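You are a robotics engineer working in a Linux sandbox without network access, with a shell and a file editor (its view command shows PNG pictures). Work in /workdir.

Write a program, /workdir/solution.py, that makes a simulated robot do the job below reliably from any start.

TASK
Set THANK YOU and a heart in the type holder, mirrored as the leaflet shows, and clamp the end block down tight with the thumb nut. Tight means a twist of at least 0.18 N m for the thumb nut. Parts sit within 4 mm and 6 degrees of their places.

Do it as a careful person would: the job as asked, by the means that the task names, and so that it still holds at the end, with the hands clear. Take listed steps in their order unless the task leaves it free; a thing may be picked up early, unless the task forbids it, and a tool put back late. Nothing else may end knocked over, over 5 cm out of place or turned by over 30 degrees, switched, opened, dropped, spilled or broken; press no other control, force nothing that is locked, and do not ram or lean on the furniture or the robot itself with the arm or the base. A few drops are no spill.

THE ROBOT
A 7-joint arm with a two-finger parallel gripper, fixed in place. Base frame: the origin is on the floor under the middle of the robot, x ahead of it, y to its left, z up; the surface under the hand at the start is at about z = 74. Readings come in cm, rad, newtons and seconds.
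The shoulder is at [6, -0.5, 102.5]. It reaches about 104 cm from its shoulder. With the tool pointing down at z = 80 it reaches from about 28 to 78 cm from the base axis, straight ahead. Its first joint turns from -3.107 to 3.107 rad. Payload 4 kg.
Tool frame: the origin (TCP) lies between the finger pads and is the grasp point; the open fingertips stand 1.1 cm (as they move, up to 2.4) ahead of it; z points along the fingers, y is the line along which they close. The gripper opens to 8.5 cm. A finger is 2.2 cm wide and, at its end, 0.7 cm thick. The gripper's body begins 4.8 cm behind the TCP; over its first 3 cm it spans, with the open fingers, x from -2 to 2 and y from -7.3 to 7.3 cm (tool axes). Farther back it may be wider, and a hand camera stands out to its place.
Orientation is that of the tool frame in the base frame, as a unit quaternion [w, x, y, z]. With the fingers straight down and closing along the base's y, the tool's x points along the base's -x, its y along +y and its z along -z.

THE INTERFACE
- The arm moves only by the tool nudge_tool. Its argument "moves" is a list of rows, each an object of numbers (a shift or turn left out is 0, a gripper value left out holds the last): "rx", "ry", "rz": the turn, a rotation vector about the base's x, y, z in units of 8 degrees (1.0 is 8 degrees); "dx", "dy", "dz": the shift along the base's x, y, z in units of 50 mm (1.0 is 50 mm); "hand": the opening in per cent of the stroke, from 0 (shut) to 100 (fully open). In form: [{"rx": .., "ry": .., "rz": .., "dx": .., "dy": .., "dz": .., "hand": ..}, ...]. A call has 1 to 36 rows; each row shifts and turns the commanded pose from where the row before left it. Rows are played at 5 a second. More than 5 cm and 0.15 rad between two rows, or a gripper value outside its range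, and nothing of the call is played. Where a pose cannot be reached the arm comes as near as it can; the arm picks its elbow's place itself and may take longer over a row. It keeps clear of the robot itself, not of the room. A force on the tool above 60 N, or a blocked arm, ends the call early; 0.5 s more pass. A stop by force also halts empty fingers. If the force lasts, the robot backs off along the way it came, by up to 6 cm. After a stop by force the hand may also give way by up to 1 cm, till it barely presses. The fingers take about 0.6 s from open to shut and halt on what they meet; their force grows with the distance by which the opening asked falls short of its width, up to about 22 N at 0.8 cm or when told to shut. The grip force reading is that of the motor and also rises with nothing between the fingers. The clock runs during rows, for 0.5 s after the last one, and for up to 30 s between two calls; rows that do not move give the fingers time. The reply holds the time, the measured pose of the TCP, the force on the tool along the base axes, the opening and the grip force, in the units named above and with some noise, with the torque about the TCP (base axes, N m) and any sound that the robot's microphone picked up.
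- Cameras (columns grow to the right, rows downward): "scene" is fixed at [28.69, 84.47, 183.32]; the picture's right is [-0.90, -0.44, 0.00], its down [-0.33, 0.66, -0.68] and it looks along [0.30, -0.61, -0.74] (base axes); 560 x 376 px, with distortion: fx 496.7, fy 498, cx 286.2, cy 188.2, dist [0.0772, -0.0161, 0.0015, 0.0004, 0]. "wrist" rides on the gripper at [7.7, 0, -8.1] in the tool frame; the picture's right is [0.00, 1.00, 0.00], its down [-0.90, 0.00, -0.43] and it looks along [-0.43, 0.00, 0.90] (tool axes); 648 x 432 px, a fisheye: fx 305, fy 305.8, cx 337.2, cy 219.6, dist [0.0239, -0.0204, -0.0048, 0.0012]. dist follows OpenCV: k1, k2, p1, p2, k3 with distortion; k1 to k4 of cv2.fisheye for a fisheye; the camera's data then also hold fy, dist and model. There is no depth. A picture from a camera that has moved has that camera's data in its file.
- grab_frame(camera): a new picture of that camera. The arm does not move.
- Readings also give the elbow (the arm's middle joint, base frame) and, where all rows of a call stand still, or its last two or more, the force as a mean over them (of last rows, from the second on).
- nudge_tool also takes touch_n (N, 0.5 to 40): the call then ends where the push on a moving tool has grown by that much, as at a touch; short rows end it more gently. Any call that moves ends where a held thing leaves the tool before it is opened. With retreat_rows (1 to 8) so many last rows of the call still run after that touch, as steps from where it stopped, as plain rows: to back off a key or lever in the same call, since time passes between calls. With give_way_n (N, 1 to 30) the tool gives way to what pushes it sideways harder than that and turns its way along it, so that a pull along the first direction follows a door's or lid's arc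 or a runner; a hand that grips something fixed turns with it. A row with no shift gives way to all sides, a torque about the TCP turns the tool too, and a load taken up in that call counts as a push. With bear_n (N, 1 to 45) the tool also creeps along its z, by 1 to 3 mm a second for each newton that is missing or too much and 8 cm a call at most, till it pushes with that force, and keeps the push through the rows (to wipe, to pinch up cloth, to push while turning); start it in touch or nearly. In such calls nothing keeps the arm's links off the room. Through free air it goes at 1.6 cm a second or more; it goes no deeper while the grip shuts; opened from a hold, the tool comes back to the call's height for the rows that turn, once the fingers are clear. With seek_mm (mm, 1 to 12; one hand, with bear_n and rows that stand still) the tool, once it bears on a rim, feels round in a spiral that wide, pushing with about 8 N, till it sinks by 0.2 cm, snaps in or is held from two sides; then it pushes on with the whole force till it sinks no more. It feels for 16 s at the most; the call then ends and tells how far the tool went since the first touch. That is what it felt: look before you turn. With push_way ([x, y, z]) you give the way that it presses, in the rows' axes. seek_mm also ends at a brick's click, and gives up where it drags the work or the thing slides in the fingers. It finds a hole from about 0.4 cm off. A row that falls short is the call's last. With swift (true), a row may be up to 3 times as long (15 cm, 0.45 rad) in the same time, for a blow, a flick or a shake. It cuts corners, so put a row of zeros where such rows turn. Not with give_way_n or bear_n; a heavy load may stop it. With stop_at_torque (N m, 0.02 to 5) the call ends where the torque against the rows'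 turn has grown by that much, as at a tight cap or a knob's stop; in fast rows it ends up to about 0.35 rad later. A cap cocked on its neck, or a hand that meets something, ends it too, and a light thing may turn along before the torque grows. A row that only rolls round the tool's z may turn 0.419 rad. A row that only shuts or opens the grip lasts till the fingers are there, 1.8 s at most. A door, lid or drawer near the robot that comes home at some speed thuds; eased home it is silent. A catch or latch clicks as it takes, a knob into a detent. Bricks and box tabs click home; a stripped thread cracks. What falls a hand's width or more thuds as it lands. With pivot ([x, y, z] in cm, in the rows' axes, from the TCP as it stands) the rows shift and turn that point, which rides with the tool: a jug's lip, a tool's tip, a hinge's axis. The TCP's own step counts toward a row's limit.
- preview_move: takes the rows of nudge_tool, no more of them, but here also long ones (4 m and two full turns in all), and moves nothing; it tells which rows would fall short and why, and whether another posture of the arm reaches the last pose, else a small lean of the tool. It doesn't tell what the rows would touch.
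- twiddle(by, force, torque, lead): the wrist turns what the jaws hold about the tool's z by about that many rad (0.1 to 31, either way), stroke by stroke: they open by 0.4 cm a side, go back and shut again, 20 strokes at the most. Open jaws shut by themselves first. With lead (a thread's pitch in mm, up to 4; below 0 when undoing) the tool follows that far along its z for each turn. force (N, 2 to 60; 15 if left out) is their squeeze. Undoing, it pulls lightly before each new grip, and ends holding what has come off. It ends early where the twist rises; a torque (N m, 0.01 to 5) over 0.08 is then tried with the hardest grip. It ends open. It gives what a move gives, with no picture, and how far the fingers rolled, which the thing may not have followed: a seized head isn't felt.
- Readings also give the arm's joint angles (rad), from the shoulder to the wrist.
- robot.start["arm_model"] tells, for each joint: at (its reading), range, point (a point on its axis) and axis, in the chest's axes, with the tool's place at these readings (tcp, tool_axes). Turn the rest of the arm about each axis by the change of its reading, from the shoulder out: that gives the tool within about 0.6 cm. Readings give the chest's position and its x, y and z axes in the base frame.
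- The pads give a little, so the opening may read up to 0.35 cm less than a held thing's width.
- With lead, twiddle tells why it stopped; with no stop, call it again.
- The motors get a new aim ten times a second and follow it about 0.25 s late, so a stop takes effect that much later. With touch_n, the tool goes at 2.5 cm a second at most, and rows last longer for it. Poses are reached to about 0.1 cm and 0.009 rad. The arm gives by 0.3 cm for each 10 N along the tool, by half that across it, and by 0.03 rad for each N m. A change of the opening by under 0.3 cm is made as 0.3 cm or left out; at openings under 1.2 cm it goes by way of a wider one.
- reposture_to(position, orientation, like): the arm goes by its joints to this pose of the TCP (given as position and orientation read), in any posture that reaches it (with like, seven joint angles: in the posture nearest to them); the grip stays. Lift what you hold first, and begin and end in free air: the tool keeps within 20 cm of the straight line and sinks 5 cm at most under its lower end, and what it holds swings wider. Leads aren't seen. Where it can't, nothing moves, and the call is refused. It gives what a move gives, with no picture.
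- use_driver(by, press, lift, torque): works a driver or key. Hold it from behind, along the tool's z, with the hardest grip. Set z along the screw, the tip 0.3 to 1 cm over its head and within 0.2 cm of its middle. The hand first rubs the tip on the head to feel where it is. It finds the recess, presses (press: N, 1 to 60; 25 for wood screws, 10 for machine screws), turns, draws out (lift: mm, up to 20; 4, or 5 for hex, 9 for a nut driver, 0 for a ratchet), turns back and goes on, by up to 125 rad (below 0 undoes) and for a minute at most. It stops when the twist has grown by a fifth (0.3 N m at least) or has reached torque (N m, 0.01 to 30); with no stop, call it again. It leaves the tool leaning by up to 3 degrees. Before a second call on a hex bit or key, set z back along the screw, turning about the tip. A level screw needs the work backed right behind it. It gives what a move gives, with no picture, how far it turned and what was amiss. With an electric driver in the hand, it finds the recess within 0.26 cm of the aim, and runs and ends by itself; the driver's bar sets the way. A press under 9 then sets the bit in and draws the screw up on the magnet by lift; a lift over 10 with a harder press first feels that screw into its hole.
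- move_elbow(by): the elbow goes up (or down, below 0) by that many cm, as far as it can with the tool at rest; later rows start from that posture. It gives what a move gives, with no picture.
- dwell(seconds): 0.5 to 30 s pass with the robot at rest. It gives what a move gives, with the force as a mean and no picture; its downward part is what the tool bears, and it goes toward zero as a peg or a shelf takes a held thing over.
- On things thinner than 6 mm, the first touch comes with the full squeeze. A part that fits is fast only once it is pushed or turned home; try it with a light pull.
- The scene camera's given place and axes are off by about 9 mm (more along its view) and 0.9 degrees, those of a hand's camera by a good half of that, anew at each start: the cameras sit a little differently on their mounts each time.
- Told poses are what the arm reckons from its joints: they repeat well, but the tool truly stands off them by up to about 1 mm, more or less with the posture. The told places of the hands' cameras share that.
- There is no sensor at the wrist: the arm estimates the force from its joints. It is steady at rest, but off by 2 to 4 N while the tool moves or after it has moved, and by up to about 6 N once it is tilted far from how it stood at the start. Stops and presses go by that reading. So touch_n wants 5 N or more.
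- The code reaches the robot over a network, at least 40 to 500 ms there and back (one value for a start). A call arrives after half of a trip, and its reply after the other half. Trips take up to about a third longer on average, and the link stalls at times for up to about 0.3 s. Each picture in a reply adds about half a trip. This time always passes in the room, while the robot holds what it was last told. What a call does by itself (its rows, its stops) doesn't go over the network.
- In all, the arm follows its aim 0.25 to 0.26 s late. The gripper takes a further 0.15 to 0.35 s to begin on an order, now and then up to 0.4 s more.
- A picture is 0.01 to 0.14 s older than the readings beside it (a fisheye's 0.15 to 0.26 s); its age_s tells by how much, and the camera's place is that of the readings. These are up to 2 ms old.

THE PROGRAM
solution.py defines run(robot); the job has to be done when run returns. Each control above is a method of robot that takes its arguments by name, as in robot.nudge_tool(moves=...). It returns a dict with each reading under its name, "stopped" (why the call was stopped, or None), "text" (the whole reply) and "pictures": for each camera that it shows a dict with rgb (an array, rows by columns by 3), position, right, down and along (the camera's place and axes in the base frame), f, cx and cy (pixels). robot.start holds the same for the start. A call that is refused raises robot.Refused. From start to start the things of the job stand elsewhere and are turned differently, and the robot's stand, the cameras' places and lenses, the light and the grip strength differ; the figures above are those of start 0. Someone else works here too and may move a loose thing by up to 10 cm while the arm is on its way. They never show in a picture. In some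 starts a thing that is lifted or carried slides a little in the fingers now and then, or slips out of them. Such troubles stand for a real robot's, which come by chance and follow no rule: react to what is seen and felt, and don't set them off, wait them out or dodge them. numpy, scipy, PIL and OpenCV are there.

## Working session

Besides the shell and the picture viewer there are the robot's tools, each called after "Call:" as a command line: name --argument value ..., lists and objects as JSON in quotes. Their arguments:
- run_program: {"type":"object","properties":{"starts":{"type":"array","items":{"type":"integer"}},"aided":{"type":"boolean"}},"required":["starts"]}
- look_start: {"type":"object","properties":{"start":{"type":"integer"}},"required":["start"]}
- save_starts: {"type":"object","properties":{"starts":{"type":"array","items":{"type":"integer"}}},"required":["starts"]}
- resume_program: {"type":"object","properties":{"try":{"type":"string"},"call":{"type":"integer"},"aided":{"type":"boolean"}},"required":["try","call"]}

Start 0 reads:
time: 0.0
position: [50.5, -20.11, 101.69]
orientation: [0.001, 0.0, 1.0, 0.0]
wrist_force: [0.0, 0.0, 0.0]
wrist_torque: [0.0, 0.0, 0.0]
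width: 8.53
grip_force: 0.1
joint angles: [-0.035, 0.49, 0.639, 1.386, -0.293, 1.358, -2.463]
elbow: [26.1, -1.4, 139.4]
chest position: [-0.02, -0.0, 102.49]
chest axes: [[1.0, 0.0, 0.0], [0.0, 1.0, 0.0], [0.0, 0.0, 1.0]]
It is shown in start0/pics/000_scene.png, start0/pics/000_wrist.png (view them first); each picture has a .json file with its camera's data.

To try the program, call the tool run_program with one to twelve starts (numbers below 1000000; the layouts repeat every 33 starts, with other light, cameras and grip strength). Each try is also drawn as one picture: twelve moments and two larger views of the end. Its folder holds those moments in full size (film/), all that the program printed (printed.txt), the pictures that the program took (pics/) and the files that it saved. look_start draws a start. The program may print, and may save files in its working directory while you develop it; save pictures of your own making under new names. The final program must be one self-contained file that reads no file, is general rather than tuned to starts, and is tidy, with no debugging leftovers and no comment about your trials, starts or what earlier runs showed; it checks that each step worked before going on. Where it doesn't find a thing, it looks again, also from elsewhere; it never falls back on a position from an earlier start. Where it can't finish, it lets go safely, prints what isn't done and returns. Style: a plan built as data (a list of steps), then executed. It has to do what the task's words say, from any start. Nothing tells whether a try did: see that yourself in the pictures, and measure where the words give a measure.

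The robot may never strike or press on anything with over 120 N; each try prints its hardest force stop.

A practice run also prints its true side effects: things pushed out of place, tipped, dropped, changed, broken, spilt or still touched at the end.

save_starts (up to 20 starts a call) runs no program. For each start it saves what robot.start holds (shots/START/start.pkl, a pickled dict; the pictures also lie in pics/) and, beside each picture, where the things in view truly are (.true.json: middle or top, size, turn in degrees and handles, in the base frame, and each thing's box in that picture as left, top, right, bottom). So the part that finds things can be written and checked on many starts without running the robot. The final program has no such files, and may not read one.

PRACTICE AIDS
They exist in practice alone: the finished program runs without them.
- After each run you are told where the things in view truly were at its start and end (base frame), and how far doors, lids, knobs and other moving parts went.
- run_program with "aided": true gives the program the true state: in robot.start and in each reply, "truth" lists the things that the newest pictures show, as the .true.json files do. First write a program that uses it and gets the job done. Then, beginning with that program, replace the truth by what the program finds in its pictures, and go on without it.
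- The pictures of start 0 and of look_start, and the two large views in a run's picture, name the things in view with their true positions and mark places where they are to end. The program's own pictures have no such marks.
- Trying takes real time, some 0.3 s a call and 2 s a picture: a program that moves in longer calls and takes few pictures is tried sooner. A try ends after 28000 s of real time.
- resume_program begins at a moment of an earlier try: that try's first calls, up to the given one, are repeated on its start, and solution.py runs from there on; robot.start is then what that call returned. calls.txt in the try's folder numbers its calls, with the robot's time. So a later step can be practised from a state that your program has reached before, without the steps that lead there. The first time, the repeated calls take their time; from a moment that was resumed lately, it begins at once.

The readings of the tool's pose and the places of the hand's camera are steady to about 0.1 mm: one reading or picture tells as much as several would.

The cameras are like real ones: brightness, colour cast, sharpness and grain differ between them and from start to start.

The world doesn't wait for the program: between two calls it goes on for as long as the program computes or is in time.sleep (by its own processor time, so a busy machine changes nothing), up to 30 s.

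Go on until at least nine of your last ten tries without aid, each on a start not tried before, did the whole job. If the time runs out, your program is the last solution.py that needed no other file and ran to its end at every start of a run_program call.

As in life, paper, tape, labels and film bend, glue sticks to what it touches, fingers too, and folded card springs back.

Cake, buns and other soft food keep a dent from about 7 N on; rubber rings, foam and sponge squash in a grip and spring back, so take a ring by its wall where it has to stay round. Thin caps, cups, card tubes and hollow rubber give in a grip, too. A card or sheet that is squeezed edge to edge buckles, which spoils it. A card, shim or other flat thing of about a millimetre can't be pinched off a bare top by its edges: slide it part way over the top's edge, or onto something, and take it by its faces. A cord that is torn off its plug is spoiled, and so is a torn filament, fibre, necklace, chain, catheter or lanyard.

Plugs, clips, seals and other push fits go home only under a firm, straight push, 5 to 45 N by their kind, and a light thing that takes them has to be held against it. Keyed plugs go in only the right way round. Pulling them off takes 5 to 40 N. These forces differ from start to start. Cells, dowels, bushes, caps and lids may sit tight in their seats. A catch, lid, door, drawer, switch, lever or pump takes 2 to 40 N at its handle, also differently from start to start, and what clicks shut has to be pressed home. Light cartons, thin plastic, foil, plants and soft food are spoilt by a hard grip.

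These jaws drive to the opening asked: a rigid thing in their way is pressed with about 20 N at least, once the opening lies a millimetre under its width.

```bash
cd /workdir; ls -laR . | head -50; cat start0/pics/*.json; nproc; free -g; python3 -c "import cv2, scipy, numpy; print(cv2.__version__, scipy.__version__, numpy.__version__)"; pip list 2>/dev/null
```

```text
.:
total 16
drwxr-xr-x  4 agent agent 4096 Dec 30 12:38 .
drwxr-xr-x 22 root  root  4096 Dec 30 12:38 ..
drwxr-xr-x  2 agent agent 4096 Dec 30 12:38 pics
drwxr-xr-x  3 agent agent 4096 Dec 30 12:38 start0

./pics:
total 8
drwxr-xr-x 2 agent agent 4096 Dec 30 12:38 .
drwxr-xr-x 4 agent agent 4096 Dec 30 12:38 ..

./start0:
total 12
drwxr-xr-x 3 agent agent 4096 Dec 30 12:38 .
drwxr-xr-x 4 agent agent 4096 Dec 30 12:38 ..
drwxr-xr-x 2 agent agent 4096 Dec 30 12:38 pics

./start0/pics:
total 656
drwxr-xr-x 2 agent agent   4096 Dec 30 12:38 .
drwxr-xr-x 3 agent agent   4096 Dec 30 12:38 ..
-rw-r--r-- 1 agent agent    273 Jan  1  1970 000_scene.json
-rw-r--r-- 1 agent agent 315324 Jan  1  1970 000_scene.png
-rw-r--r-- 1 agent agent    273 Jan  1  1970 000_wrist.json
-rw-r--r-- 1 agent agent 337587 Jan  1  1970 000_wrist.png
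{"position": [28.69, 84.47, 183.32], "right": [-0.896, -0.4441, 0.0], "down": [-0.3273, 0.6603, -0.6759], "along": [0.3001, -0.6056, -0.737], "f": 496.7, "cx": 286.2, "cy": 188.2, "fy": 498.0, "dist": [0.0772, -0.0161, 0.0015, 0.0004, 0], "model": "radial", "age_s": 0.022}{"position": [42.84, -20.17, 109.78], "right": [-0.0016, 1.0, -0.0008], "down": [0.9017, 0.0018, 0.4325], "along": [0.4326, -0.0001, -0.9017], "f": 305.0, "cx": 337.2, "cy": 219.6, "fy": 305.8, "dist": [0.0239, -0.0204, -0.0048, 0.0012], "model": "fisheye", "age_s": 0.207}2
               total        used        free      shared  buff/cache   available
Mem:               3           0           3           0           0           3
Swap:              0           0           0
4.12.0 1.16.1 2.3.5
```

View /workdir/start0/pics/000_scene.png

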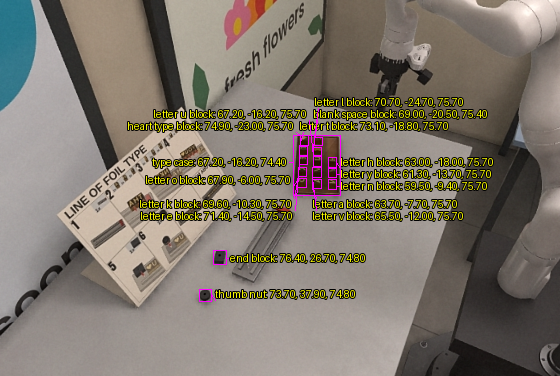

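View /workdir/start0/pics/000_wrist.png

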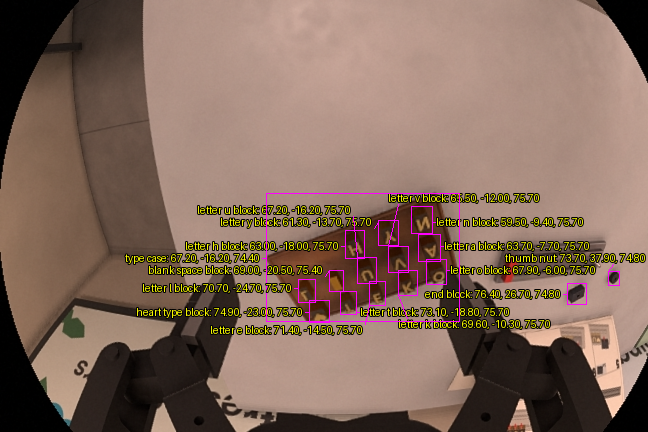

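Call:
save_starts --starts '[0,1,2,3,4,5,6,7,8,9,10,11,12,13,14,15,16,17,18,19]'

```text
shots/0: start.pkl, pics/000_scene.true.json, pics/000_wrist.true.json
shots/1: start.pkl, pics/000_scene.true.json, pics/000_wrist.true.json
shots/2: start.pkl, pics/000_scene.true.json, pics/000_wrist.true.json
shots/3: start.pkl, pics/000_scene.true.json, pics/000_wrist.true.json
shots/4: start.pkl, pics/000_scene.true.json, pics/000_wrist.true.json
shots/5: start.pkl, pics/000_scene.true.json, pics/000_wrist.true.json
shots/6: start.pkl, pics/000_scene.true.json, pics/000_wrist.true.json
shots/7: start.pkl, pics/000_scene.true.json, pics/000_wrist.true.json
shots/8: start.pkl, pics/000_scene.true.json, pics/000_wrist.true.json
shots/9: start.pkl, pics/000_scene.true.json, pics/000_wrist.true.json
shots/10: start.pkl, pics/000_scene.true.json, pics/000_wrist.true.json
shots/11: start.pkl, pics/000_scene.true.json, pics/000_wrist.true.json
shots/12: start.pkl, pics/000_scene.true.json, pics/000_wrist.true.json
shots/13: start.pkl, pics/000_scene.true.json, pics/000_wrist.true.json
shots/14: start.pkl, pics/000_scene.true.json, pics/000_wrist.true.json
shots/15: start.pkl, pics/000_scene.true.json, pics/000_wrist.true.json
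shots/16: start.pkl, pics/000_scene.true.json, pics/000_wrist.true.json
shots/17: start.pkl, pics/000_scene.true.json, pics/000_wrist.true.json
shots/18: start.pkl, pics/000_scene.true.json, pics/000_wrist.true.json
shots/19: start.pkl, pics/000_scene.true.json, pics/000_wrist.true.json
```

```bash
cd /workdir; ls; ls -R shots | head -30
```

```text
pics
shots
start0
shots:
0
1
10
11
12
13
14
15
16
17
18
19
2
3
4
5
6
7
8
9

shots/0:
pics
start.pkl

shots/0/pics:
000_scene.json
000_scene.png
000_scene.true.json
```

```bash
cd /workdir; cat shots/0/pics/000_scene.true.json; echo; cat shots/0/pics/000_wrist.true.json | head -c 1500; python3 -c "
import pickle
s=pickle.load(open('shots/0/start.pkl','rb'))
for k,v in s.items():
    if k=='pictures':
        for c,p in v.items(): print(c,{a:(b if a!='rgb' else b.shape) for a,b in p.items()})
    else: print(k,v)
"
```

```text
{"time_s": 0.0, "things": [{"name": "letter t block", "centre": [73.1, -18.8, 75.7], "size": [1.5, 2.4, 2.3], "yaw": -68.0, "tilt": 0, "foot_top_z": [74.5, 76.8], "box": [299, 146, 307, 155]}, {"name": "letter h block", "centre": [63.0, -18.0, 75.7], "size": [1.8, 2.4, 2.3], "yaw": -68.0, "tilt": 0, "foot_top_z": [74.5, 76.8], "box": [328, 157, 336, 167]}, {"name": "letter a block", "centre": [63.7, -7.7, 75.7], "size": [2.0, 2.4, 2.3], "yaw": -68.0, "tilt": 0, "foot_top_z": [74.5, 76.8], "box": [312, 179, 321, 188]}, {"name": "letter n block", "centre": [59.5, -9.4, 75.7], "size": [1.8, 2.4, 2.3], "yaw": -68.0, "tilt": 0, "foot_top_z": [74.5, 76.8], "box": [328, 179, 336, 189]}, {"name": "letter k block", "centre": [69.6, -10.3, 75.7], "size": [1.7, 2.4, 2.3], "yaw": -68.0, "tilt": 0, "foot_top_z": [74.5, 76.8], "box": [298, 167, 306, 176]}, {"name": "blank space block", "centre": [69.0, -20.5, 75.4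], "size": [1.1, 2.4, 1.9], "yaw": -68.0, "tilt": 0, "foot_top_z": [74.5, 76.4], "box": [313, 147, 321, 155]}, {"name": "letter y block", "centre": [61.3, -13.7, 75.7], "size": [1.6, 2.4, 2.3], "yaw": -68.0, "tilt": 0, "foot_top_z": [74.5, 76.8], "box": [328, 168, 336, 177]}, {"name": "letter o block", "centre": [67.9, -6.0, 75.7], "size": [2.0, 2.4, 2.3], "yaw": -68.0, "tilt": 0, "foot_top_z": [74.5, 76.8], "box": [297, 178, 306, 187]}, {"name": "letter u block", "centre": [67.2, -16.2, 75.7], "size": [1.7, 2.4, 2.3], "yaw": -68.0, "tilt": 0, "foot_top_z": [74.5, 76.8], "box": [313, 156, 321, 166]}, {"name": "heart type block", "centre": [74.9, -23.0, 75.7], "size": [2.2, 2.4, 2.3], "yaw": -68.0, "tilt": 0, "foot_top_z": [74.5, 76.8], "box": [300, 135, 308, 145]}, {"name": "end block", "centre": [76.4, 26.7, 74.8], "size": [3.4, 2.4, 1.6], "yaw": 111.0, "tilt": 0, "foot_top_z": [74.0, 75.6], "box": [213, 250, 226, 264]}, {"name": "thumb nut", "centre": [73.7, 37.9, 74.8], "size": [2.7, 2.6, 1.6], "yaw": 2.0, "tilt": 0, "foot_top_z": [74.0, 75.6], "box": [199, 289, 211, 301]}, {"name": "letter v block", "centre": [65.5, -12.0, 75.7], "size": [1.9, 2.4, 2.3], "yaw": -68.0, "tilt": 0, "foot_top_z": [74.5, 76.8], "box": [312, 167, 321, 177]}, {"name": "type case", "centre": [67.2, -16.2, 74.4], "size": [25.0, 13.5, 0.9], "yaw": -68.0, "tilt": 0, "foot_top_z": [74.0, 74.9], "box": [293, 135, 340, 195]}, {"name": "letter l block", "centre": [70.7, -24.7, 75.7], "size": [1.2, 2.4, 2.3], "yaw": -68.0, "tilt": 0, "foot_top_z": [74.5, 76.8], "box": [314, 137, 322, 145]}, {"name": "letter e block", "centre": [71.4, -14.5, 75.7], "size": [1.3, 2.4, 2.3], "yaw": -68.0, "tilt": 0, "foot_top_z": [74.5, 76.8], "box": [299, 156, 307, 164]}]}
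{"time_s": 0.0, "things": [{"name": "letter t block", "centre": [73.1, -18.8, 75.7], "size": [1.5, 2.4, 2.3], "yaw": -68.0, "tilt": 0, "foot_top_z": [74.5, 76.8], "box": [340, 291, 356, 314]}, {"name": "letter h block", "centre": [63.0, -18.0, 75.7], "size": [1.8, 2.4, 2.3], "yaw": -68.0, "tilt": 0, "foot_top_z": [74.5, 76.8], "box": [345, 230, 364, 258]}, {"name": "letter a block", "centre": [63.7, -7.7, 75.7], "size": [2.0, 2.4, 2.3], "yaw": -68.0, "tilt": 0, "foot_top_z": [74.5, 76.8], "box": [418, 234, 440, 261]}, {"name": "letter n block", "centre": [59.5, -9.4, 75.7], "size": [1.8, 2.4, 2.3], "yaw": -68.0, "tilt": 0, "foot_top_z": [74.5, 76.8], "box": [411, 206, 432, 233]}, {"name": "letter k block", "centre": [69.6, -10.3, 75.7], "size": [1.7, 2.4, 2.3], "yaw": -68.0, "tilt": 0, "foot_top_z": [74.5, 76.8], "box": [398, 270, 417, 295]}, {"name": "blank space block", "centre": [69.0, -20.5, 75.4], "size": [1.1, 2.4, 1.9], "yaw": -68.0, "tilt": 0, "foot_top_z": [74.5, 76.4], "box": [329, 270, 343, 291]}, {"name": "letter y block", "centre": [61.3, -13.7, 75.7], "size": [1.6, 2.4, 2.3], "yaw": -68.0, "tilt": 0, "foot_top_z": [74.5, 76.8], "box": [378, 220, 398, 245]}, {"name": "letter o block", "centre": [67.9, -6.0, 75.7], "size": [2.0, 2.4, 2.3], "yaw": -68.0, "tilt": 0, "foot_top_z": [74.5, 76.8], "box": [426, 259, 446, 284]}, {"name": "letter u block", "centre": [67.2, -16.2, 75.7], "size": [1.7, 2.4, 2.3], "yaw": -68.0, "tilt": 0, "foot_top_z": [74.5, 76.8], "box": [3stopped None
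text time: 0.0
position: [50.5, -20.11, 101.69]
orientation: [0.001, 0.0, 1.0, 0.0]
wrist_force: [0.0, 0.0, 0.0]
wrist_torque: [0.0, 0.0, 0.0]
width: 8.53
grip_force: 0.1
joint angles: [-0.035, 0.49, 0.639, 1.386, -0.293, 1.358, -2.463]
elbow: [26.1, -1.4, 139.4]
chest position: [-0.02, -0.0, 102.49]
chest axes: [[1.0, 0.0, 0.0], [0.0, 1.0, 0.0], [0.0, 0.0, 1.0]]
time 0.0
position [50.5, -20.11, 101.69]
orientation [0.001, 0.0, 1.0, 0.0]
wrist_force [0.0, 0.0, 0.0]
wrist_torque [0.0, 0.0, 0.0]
width 8.53
grip_force 0.1
joint angles [-0.035, 0.49, 0.639, 1.386, -0.293, 1.358, -2.463]
elbow [26.1, -1.4, 139.4]
chest position [-0.02, -0.0, 102.49]
chest axes [[1.0, 0.0, 0.0], [0.0, 1.0, 0.0], [0.0, 0.0, 1.0]]
scene {'position': array([ 28.69,  84.47, 183.32]), 'right': array([-0.896 , -0.4441,  0.    ]), 'down': array([-0.3273,  0.6603, -0.6759]), 'along': array([ 0.3001, -0.6056, -0.737 ]), 'f': 496.7, 'cx': 286.2, 'cy': 188.2, 'fy': 498.0, 'dist': array([ 0.0772, -0.0161,  0.0015,  0.0004,  0.    ]), 'model': 'radial', 'age_s': 0.022, 'rgb': (376, 560, 3)}
wrist {'position': array([ 42.84, -20.17, 109.78]), 'right': array([-1.6e-03,  1.0e+00, -8.0e-04]), 'down': array([0.9017, 0.0018, 0.4325]), 'along': array([ 4.326e-01, -1.000e-04, -9.017e-01]), 'f': 305.0, 'cx': 337.2, 'cy': 219.6, 'fy': 305.8, 'dist': array([ 0.0239, -0.0204, -0.0048,  0.0012]), 'model': 'fisheye', 'age_s': 0.207, 'rgb': (432, 648, 3)}
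arm_model {'at': [-0.03526, 0.49096, 0.63827, 1.38562, -0.29234, 1.35769, -2.46336], 'range': [[-3.05433, 3.05433], [-2.19911, 2.19911], [-3.05433, 3.05433], [0.03491, 2.53073], [-3.05433, 3.05433], [-2.04204, 2.04204], [-3.05433, 3.05433]], 'point': [[6.0, 0.0, -12.84], [5.98, -0.54, 0.0], [15.87, -1.52, 18.55], [26.14, -1.37, 36.93], [42.37, -13.65, 32.37], [50.45, -20.13, 30.15], [50.49, -20.12, 13.41]], 'axis': [[0.0, 0.0, 1.0], [0.0353, 0.9994, 0.0], [-0.4712, 0.0166, -0.8819], [0.5534, 0.7841, -0.2809], [-0.7618, 0.6129, 0.2098], [0.627, 0.779, 0.001], [-0.002, 0.0003, 1.0]], 'slides': [False, False, False, False, False, False, False], 'tcp': [50.52, -20.12, -0.8], 'tool_axes': [[-1.0, -0.0005, -0.0019], [-0.0005, 1.0, -0.0003], [0.002, -0.0003, -1.0]]}
```

```bash
cd /workdir; python3 -c "
import cv2,numpy as np
im=cv2.imread('shots/0/pics/000_scene.png')
cv2.imwrite('/tmp/a.png',cv2.resize(im[110:330,40:370],None,fx=4,fy=4,interpolation=cv2.INTER_CUBIC))
im=cv2.imread('shots/0/pics/000_wrist.png')
cv2.imwrite('/tmp/b.png',cv2.resize(im[170:432,250:648],None,fx=3.5,fy=3.5,interpolation=cv2.INTER_CUBIC))
"
```

```text
(no output)
```

View /tmp/a.png

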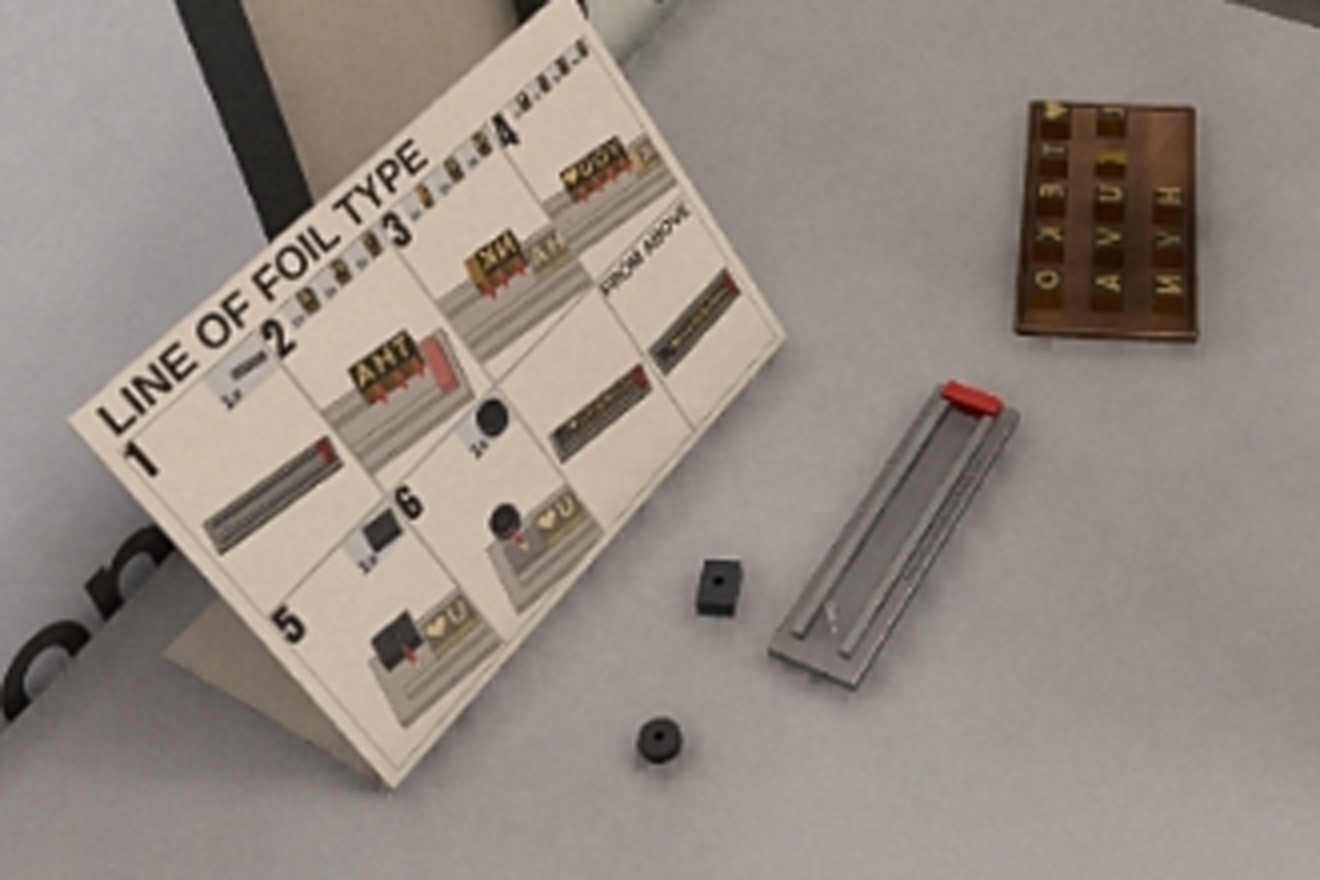

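View /tmp/b.png

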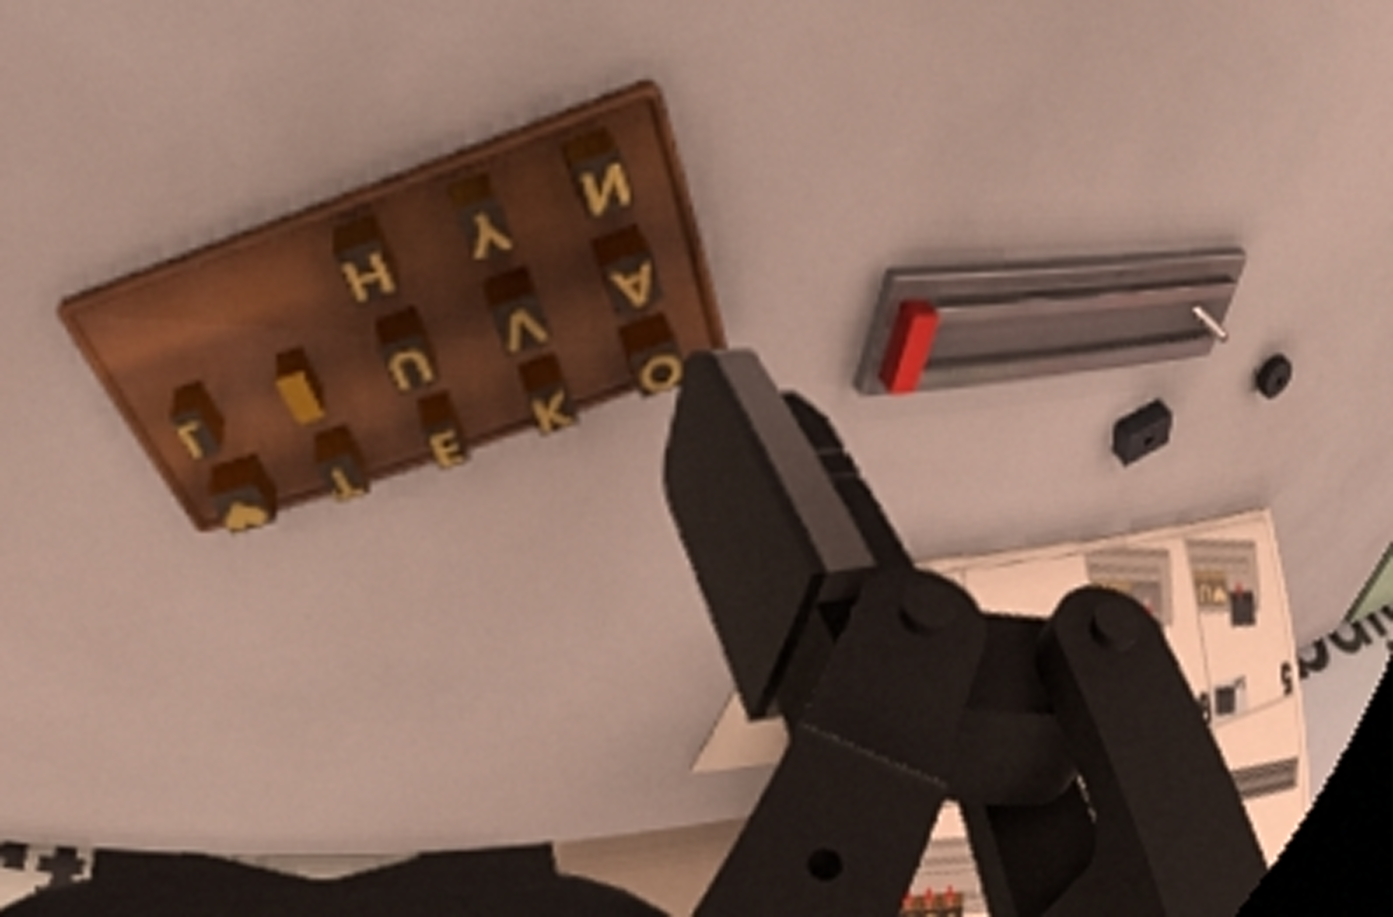

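Call:
save_starts --starts '[20,21,22,23,24,25,26,27,28,29,30,31,32,33,34,35,36,37,38,39]'

```text
shots/20: start.pkl, pics/000_scene.true.json, pics/000_wrist.true.json
shots/21: start.pkl, pics/000_scene.true.json, pics/000_wrist.true.json
shots/22: start.pkl, pics/000_scene.true.json, pics/000_wrist.true.json
shots/23: start.pkl, pics/000_scene.true.json, pics/000_wrist.true.json
shots/24: start.pkl, pics/000_scene.true.json, pics/000_wrist.true.json
shots/25: start.pkl, pics/000_scene.true.json, pics/000_wrist.true.json
shots/26: start.pkl, pics/000_scene.true.json, pics/000_wrist.true.json
shots/27: start.pkl, pics/000_scene.true.json, pics/000_wrist.true.json
shots/28: start.pkl, pics/000_scene.true.json, pics/000_wrist.true.json
shots/29: start.pkl, pics/000_scene.true.json, pics/000_wrist.true.json
shots/30: start.pkl, pics/000_scene.true.json, pics/000_wrist.true.json
shots/31: start.pkl, pics/000_scene.true.json, pics/000_wrist.true.json
shots/32: start.pkl, pics/000_scene.true.json, pics/000_wrist.true.json
shots/33: start.pkl, pics/000_scene.true.json, pics/000_wrist.true.json
shots/34: start.pkl, pics/000_scene.true.json, pics/000_wrist.true.json
shots/35: start.pkl, pics/000_scene.true.json, pics/000_wrist.true.json
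shots/36: start.pkl, pics/000_scene.true.json, pics/000_wrist.true.json
shots/37: start.pkl, pics/000_scene.true.json, pics/000_wrist.true.json
shots/38: start.pkl, pics/000_scene.true.json, pics/000_wrist.true.json
shots/39: start.pkl, pics/000_scene.true.json, pics/000_wrist.true.json
```

```bash
cd /workdir; python3 -c "
import cv2,numpy as np
for nm,rng in (('a',range(0,12)),('b',range(12,24))):
    ims=[cv2.putText(cv2.imread(f'shots/{i}/pics/000_scene.png'),str(i),(5,25),0,0.8,(0,0,255),2) for i in rng]
    ims=[cv2.resize(i,(560,376)) for i in ims]
    cv2.imwrite(f'/tmp/{nm}.png',np.vstack([np.hstack(ims[r*3:r*3+3]) for r in range(4)]))
import json,pickle
for i in range(40):
    s=pickle.load(open(f'shots/{i}/start.pkl','rb'))
    T={}
    for c in ('scene','wrist'):
        for t in json.load(open(f'shots/{i}/pics/000_{c}.true.json'))['things']: T[t['name']]=t
    print(i,s['position'],s['orientation'],len(T),[ (n,T[n]['centre'],T[n]['yaw']) for n in ('type case','end block','thumb nut') if n in T], [n for n in T if 'block' not in n and n not in('type case','thumb nut')], ''.join(sorted(n[7] for n in T if n.startswith('letter'))))
"
```

```text
0 [50.5, -20.11, 101.69] [0.001, 0.0, 1.0, 0.0] 16 [('type case', [67.2, -16.2, 74.4], -68.0), ('end block', [76.4, 26.7, 74.8], 111.0), ('thumb nut', [73.7, 37.9, 74.8], 2.0)] [] aehklnotuvy
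1 [50.99, -11.23, 100.72] [0.0, 0.0, 1.0, 0.0] 16 [('type case', [70.0, -6.1, 74.4], -119.0), ('end block', [77.5, 45.3, 74.8], -73.0), ('thumb nut', [65.5, 38.1, 74.8], -123.0)] [] aehklnotuvy
2 [40.48, -25.71, 108.93] [0.001, 0.0, 1.0, 0.0] 13 [('end block', [82.5, 12.7, 74.8], 165.0), ('thumb nut', [83.9, 39.6, 74.8], 47.0)] [] ahklnotuy
3 [34.68, 35.45, 101.07] [0.001, 0.0, 1.0, 0.001] 12 [('end block', [61.9, 37.5, 74.8], -99.0), ('thumb nut', [80.4, 34.7, 74.8], -108.0)] [] ahknotuy
4 [45.82, -3.79, 108.03] [0.0, -0.001, 1.0, 0.0] 16 [('type case', [63.3, -12.2, 74.4], -70.0), ('end block', [79.3, 11.9, 74.8], -53.0), ('thumb nut', [56.6, 39.3, 74.8], -116.0)] [] aehklnotuvy
5 [35.83, 28.79, 107.63] [0.0, 0.001, 1.0, 0.001] 13 [('end block', [50.6, 17.0, 74.8], -62.0), ('thumb nut', [51.0, 32.9, 74.8], 96.0)] ['type holder'] ahknotuy
6 [42.61, 12.98, 106.34] [0.0, 0.0, 1.0, 0.0] 16 [('type case', [58.0, -9.5, 74.4], -115.0), ('end block', [51.6, 23.4, 74.8], -40.0), ('thumb nut', [71.6, 39.2, 74.8], -57.0)] ['type holder'] aehknotuvy
7 [43.45, 19.76, 103.82] [0.0, 0.0, 1.0, 0.0] 13 [('end block', [54.9, 21.8, 74.8], 172.0), ('thumb nut', [76.0, 18.4, 74.8], 66.0)] ['type holder'] ahknotuy
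8 [48.5, -25.01, 98.06] [0.001, 0.0, 1.0, 0.001] 16 [('type case', [61.2, -1.6, 74.4], -106.0), ('end block', [55.8, 38.9, 74.8], 98.0), ('thumb nut', [67.7, 54.4, 74.8], -170.0)] [] aehklnotuvy
9 [30.51, -34.41, 105.28] [0.0, 0.0, 1.0, 0.0] 12 [('end block', [83.0, 37.5, 74.8], 21.0), ('thumb nut', [78.5, -1.3, 74.8], -70.0)] [] ahknotuy
10 [46.65, -27.95, 101.72] [0.001, 0.0, 1.0, -0.001] 16 [('type case', [62.5, -6.4, 74.4], -96.0), ('end block', [51.1, 19.5, 74.8], -74.0), ('thumb nut', [70.2, 48.1, 74.8], 174.0)] [] aehklnotuvy
11 [50.15, 2.27, 104.67] [0.0, 0.0, 1.0, 0.0] 16 [('type case', [69.8, -9.6, 74.4], -122.0), ('end block', [76.6, 44.1, 74.8], -158.0), ('thumb nut', [80.8, 36.0, 74.8], -17.0)] ['type holder'] ahklnotuvy
12 [46.17, -28.72, 108.73] [0.001, 0.0, 1.0, 0.0] 15 [('type case', [53.7, -2.6, 74.4], -67.0), ('end block', [77.2, 45.8, 74.8], -45.0), ('thumb nut', [71.3, 20.6, 74.8], -31.0)] [] aehklnotuy
13 [54.01, 0.14, 100.86] [0.001, 0.001, 1.0, 0.001] 16 [('type case', [69.0, -10.9, 74.4], -111.0), ('end block', [61.2, 42.8, 74.8], 11.0), ('thumb nut', [71.6, 42.1, 74.8], -155.0)] [] aehklnotuvy
14 [44.55, 31.12, 104.99] [0.0, 0.001, 1.0, 0.0] 13 [('end block', [57.6, 42.0, 74.8], 23.0), ('thumb nut', [76.0, 20.9, 74.8], -55.0)] ['type holder'] ahknotuy
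15 [49.61, -14.03, 105.26] [0.0, 0.0, 1.0, -0.001] 16 [('type case', [60.6, -14.0, 74.4], -102.0), ('end block', [52.6, 22.4, 74.8], 24.0), ('thumb nut', [69.5, 31.1, 74.8], -73.0)] [] aehklnotuvy
16 [47.95, 25.52, 102.19] [-0.002, 0.001, 1.0, 0.001] 13 [('end block', [70.4, 34.9, 74.8], 6.0), ('thumb nut', [54.1, 26.1, 74.8], -108.0)] ['type holder'] ahknotuy
17 [52.27, -14.84, 99.9] [0.0, 0.001, 1.0, -0.001] 16 [('type case', [72.8, -13.7, 74.4], -112.0), ('end block', [79.4, 37.3, 74.8], -54.0), ('thumb nut', [84.2, 43.2, 74.8], 134.0)] [] aehklnotuvy
18 [33.13, -34.9, 101.53] [0.0, -0.001, 1.0, 0.0] 13 [('end block', [78.6, 34.4, 74.8], -21.0), ('thumb nut', [63.7, 15.8, 74.8], 56.0)] [] ahklnotuy
19 [45.96, 14.47, 103.05] [0.0, 0.0, 1.0, 0.0] 16 [('type case', [60.6, 1.9, 74.4], -76.0), ('end block', [75.8, 59.1, 74.8], 46.0), ('thumb nut', [61.7, 53.5, 74.8], -118.0)] [] aehklnotuvy
20 [47.65, -26.11, 103.12] [0.001, 0.0, 1.0, 0.0] 16 [('type case', [61.1, -1.7, 74.4], -61.0), ('end block', [84.2, 32.3, 74.8], 107.0), ('thumb nut', [78.8, 57.8, 74.8], 10.0)] [] aehklnotuvy
21 [32.98, -32.19, 98.98] [0.002, -0.002, 1.0, -0.001] 14 [('type case', [65.9, -15.3, 74.4], -55.0), ('end block', [80.5, 9.2, 74.8], -32.0), ('thumb nut', [81.5, 16.5, 74.8], 67.0)] [] ahknotuvy
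22 [44.79, -30.76, 104.68] [0.0, 0.0, 1.0, 0.0] 14 [('type case', [63.2, -5.0, 74.4], -69.0), ('end block', [62.2, 36.8, 74.8], -94.0), ('thumb nut', [64.7, 28.5, 74.8], -107.0)] [] ahklnotuy
23 [52.24, -14.94, 103.7] [0.0, 0.0, 1.0, 0.0] 16 [('type case', [58.4, -18.7, 74.4], -122.0), ('end block', [44.9, 7.6, 74.8], 103.0), ('thumb nut', [49.3, 28.4, 74.8], 24.0)] [] aehklnotuvy
24 [42.43, 24.83, 108.95] [0.001, 0.0, 1.0, 0.001] 13 [('end block', [47.2, 35.9, 74.8], 6.0), ('thumb nut', [75.9, 25.1, 74.8], 115.0)] ['type holder'] ahknotuy
25 [32.86, 38.12, 103.48] [0.0, 0.0, 1.0, 0.001] 12 [('end block', [79.6, 50.4, 74.8], 120.0), ('thumb nut', [64.4, 50.4, 74.8], 7.0)] [] ahknotuy
26 [43.27, 15.47, 106.37] [0.0, -0.002, 1.0, -0.001] 16 [('type case', [54.0, -3.2, 74.4], -108.0), ('end block', [45.1, 18.1, 74.8], 27.0), ('thumb nut', [71.0, 34.2, 74.8], 75.0)] ['type holder'] aehknotuvy
27 [40.7, -21.32, 108.31] [0.0, 0.0, 1.0, 0.0] 16 [('type case', [55.6, -17.1, 74.4], -85.0), ('end block', [71.2, 13.8, 74.8], 59.0), ('thumb nut', [47.6, 13.9, 74.8], -118.0)] [] aehklnotuvy
28 [39.94, 37.09, 98.9] [0.0, 0.0, 1.0, 0.0] 13 [('end block', [53.8, 36.9, 74.8], 37.0), ('thumb nut', [71.2, 35.2, 74.8], -146.0)] ['type holder'] ahknotuy
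29 [44.78, 10.45, 108.81] [0.001, 0.0, 1.0, 0.0] 16 [('type case', [54.6, -4.1, 74.4], -107.0), ('end block', [54.3, 32.6, 74.8], -176.0), ('thumb nut', [71.3, 19.4, 74.8], -15.0)] [] aehklnotuvy
30 [45.85, 4.44, 108.65] [0.001, 0.003, 1.0, 0.002] 15 [('type case', [65.0, -9.7, 74.4], -65.0), ('end block', [65.9, 31.6, 74.8], -175.0), ('thumb nut', [80.8, 27.8, 74.8], 80.0)] [] aehknotuvy
31 [34.49, -30.37, 100.18] [0.0, 0.0, 1.0, 0.0] 16 [('type case', [54.4, -4.5, 74.4], -62.0), ('end block', [53.3, 31.5, 74.8], 155.0), ('thumb nut', [65.1, 47.9, 74.8], 140.0)] [] aehklnotuvy
32 [35.71, -24.36, 99.44] [0.0, 0.001, 1.0, 0.001] 15 [('type case', [67.8, -11.5, 74.4], -91.0), ('end block', [74.3, 24.9, 74.8], 43.0), ('thumb nut', [51.7, 9.9, 74.8], -37.0)] [] ahklnotuvy
33 [50.24, -8.8, 104.63] [-0.002, 0.001, 1.0, 0.001] 16 [('type case', [67.2, -16.2, 74.4], -68.0), ('end block', [76.4, 26.7, 74.8], 111.0), ('thumb nut', [73.7, 37.9, 74.8], 2.0)] [] aehklnotuvy
34 [41.96, -17.08, 108.3] [0.0, 0.0, 1.0, 0.0] 13 [('end block', [77.5, 45.3, 74.8], -73.0), ('thumb nut', [65.5, 38.1, 74.8], -123.0)] [] ahklnotuy
35 [46.91, -12.13, 104.07] [0.0, 0.0, 1.0, 0.0] 16 [('type case', [70.2, -12.6, 74.4], -103.0), ('end block', [82.5, 12.7, 74.8], 165.0), ('thumb nut', [83.9, 39.6, 74.8], 47.0)] [] aehklnotuvy
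36 [36.99, -29.28, 98.76] [0.0, -0.001, 1.0, 0.0] 13 [('end block', [61.9, 37.5, 74.8], -99.0), ('thumb nut', [80.4, 34.7, 74.8], -108.0)] [] ahklnotuy
37 [36.62, 27.87, 106.28] [0.001, 0.0, 1.0, 0.001] 13 [('end block', [79.3, 11.9, 74.8], -53.0), ('thumb nut', [56.6, 39.3, 74.8], -116.0)] ['type holder'] ahknotuy
38 [49.34, 2.59, 103.0] [0.0, -0.001, 1.0, 0.0] 16 [('type case', [52.6, -11.4, 74.4], -102.0), ('end block', [50.6, 17.0, 74.8], -62.0), ('thumb nut', [51.0, 32.9, 74.8], 96.0)] ['type holder'] aehknotuvy
39 [42.46, -17.64, 107.32] [0.0, 0.0, 1.0, 0.0] 16 [('type case', [58.0, -9.5, 74.4], -115.0), ('end block', [51.6, 23.4, 74.8], -40.0), ('thumb nut', [71.6, 39.2, 74.8], -57.0)] [] aehklnotuvy
```

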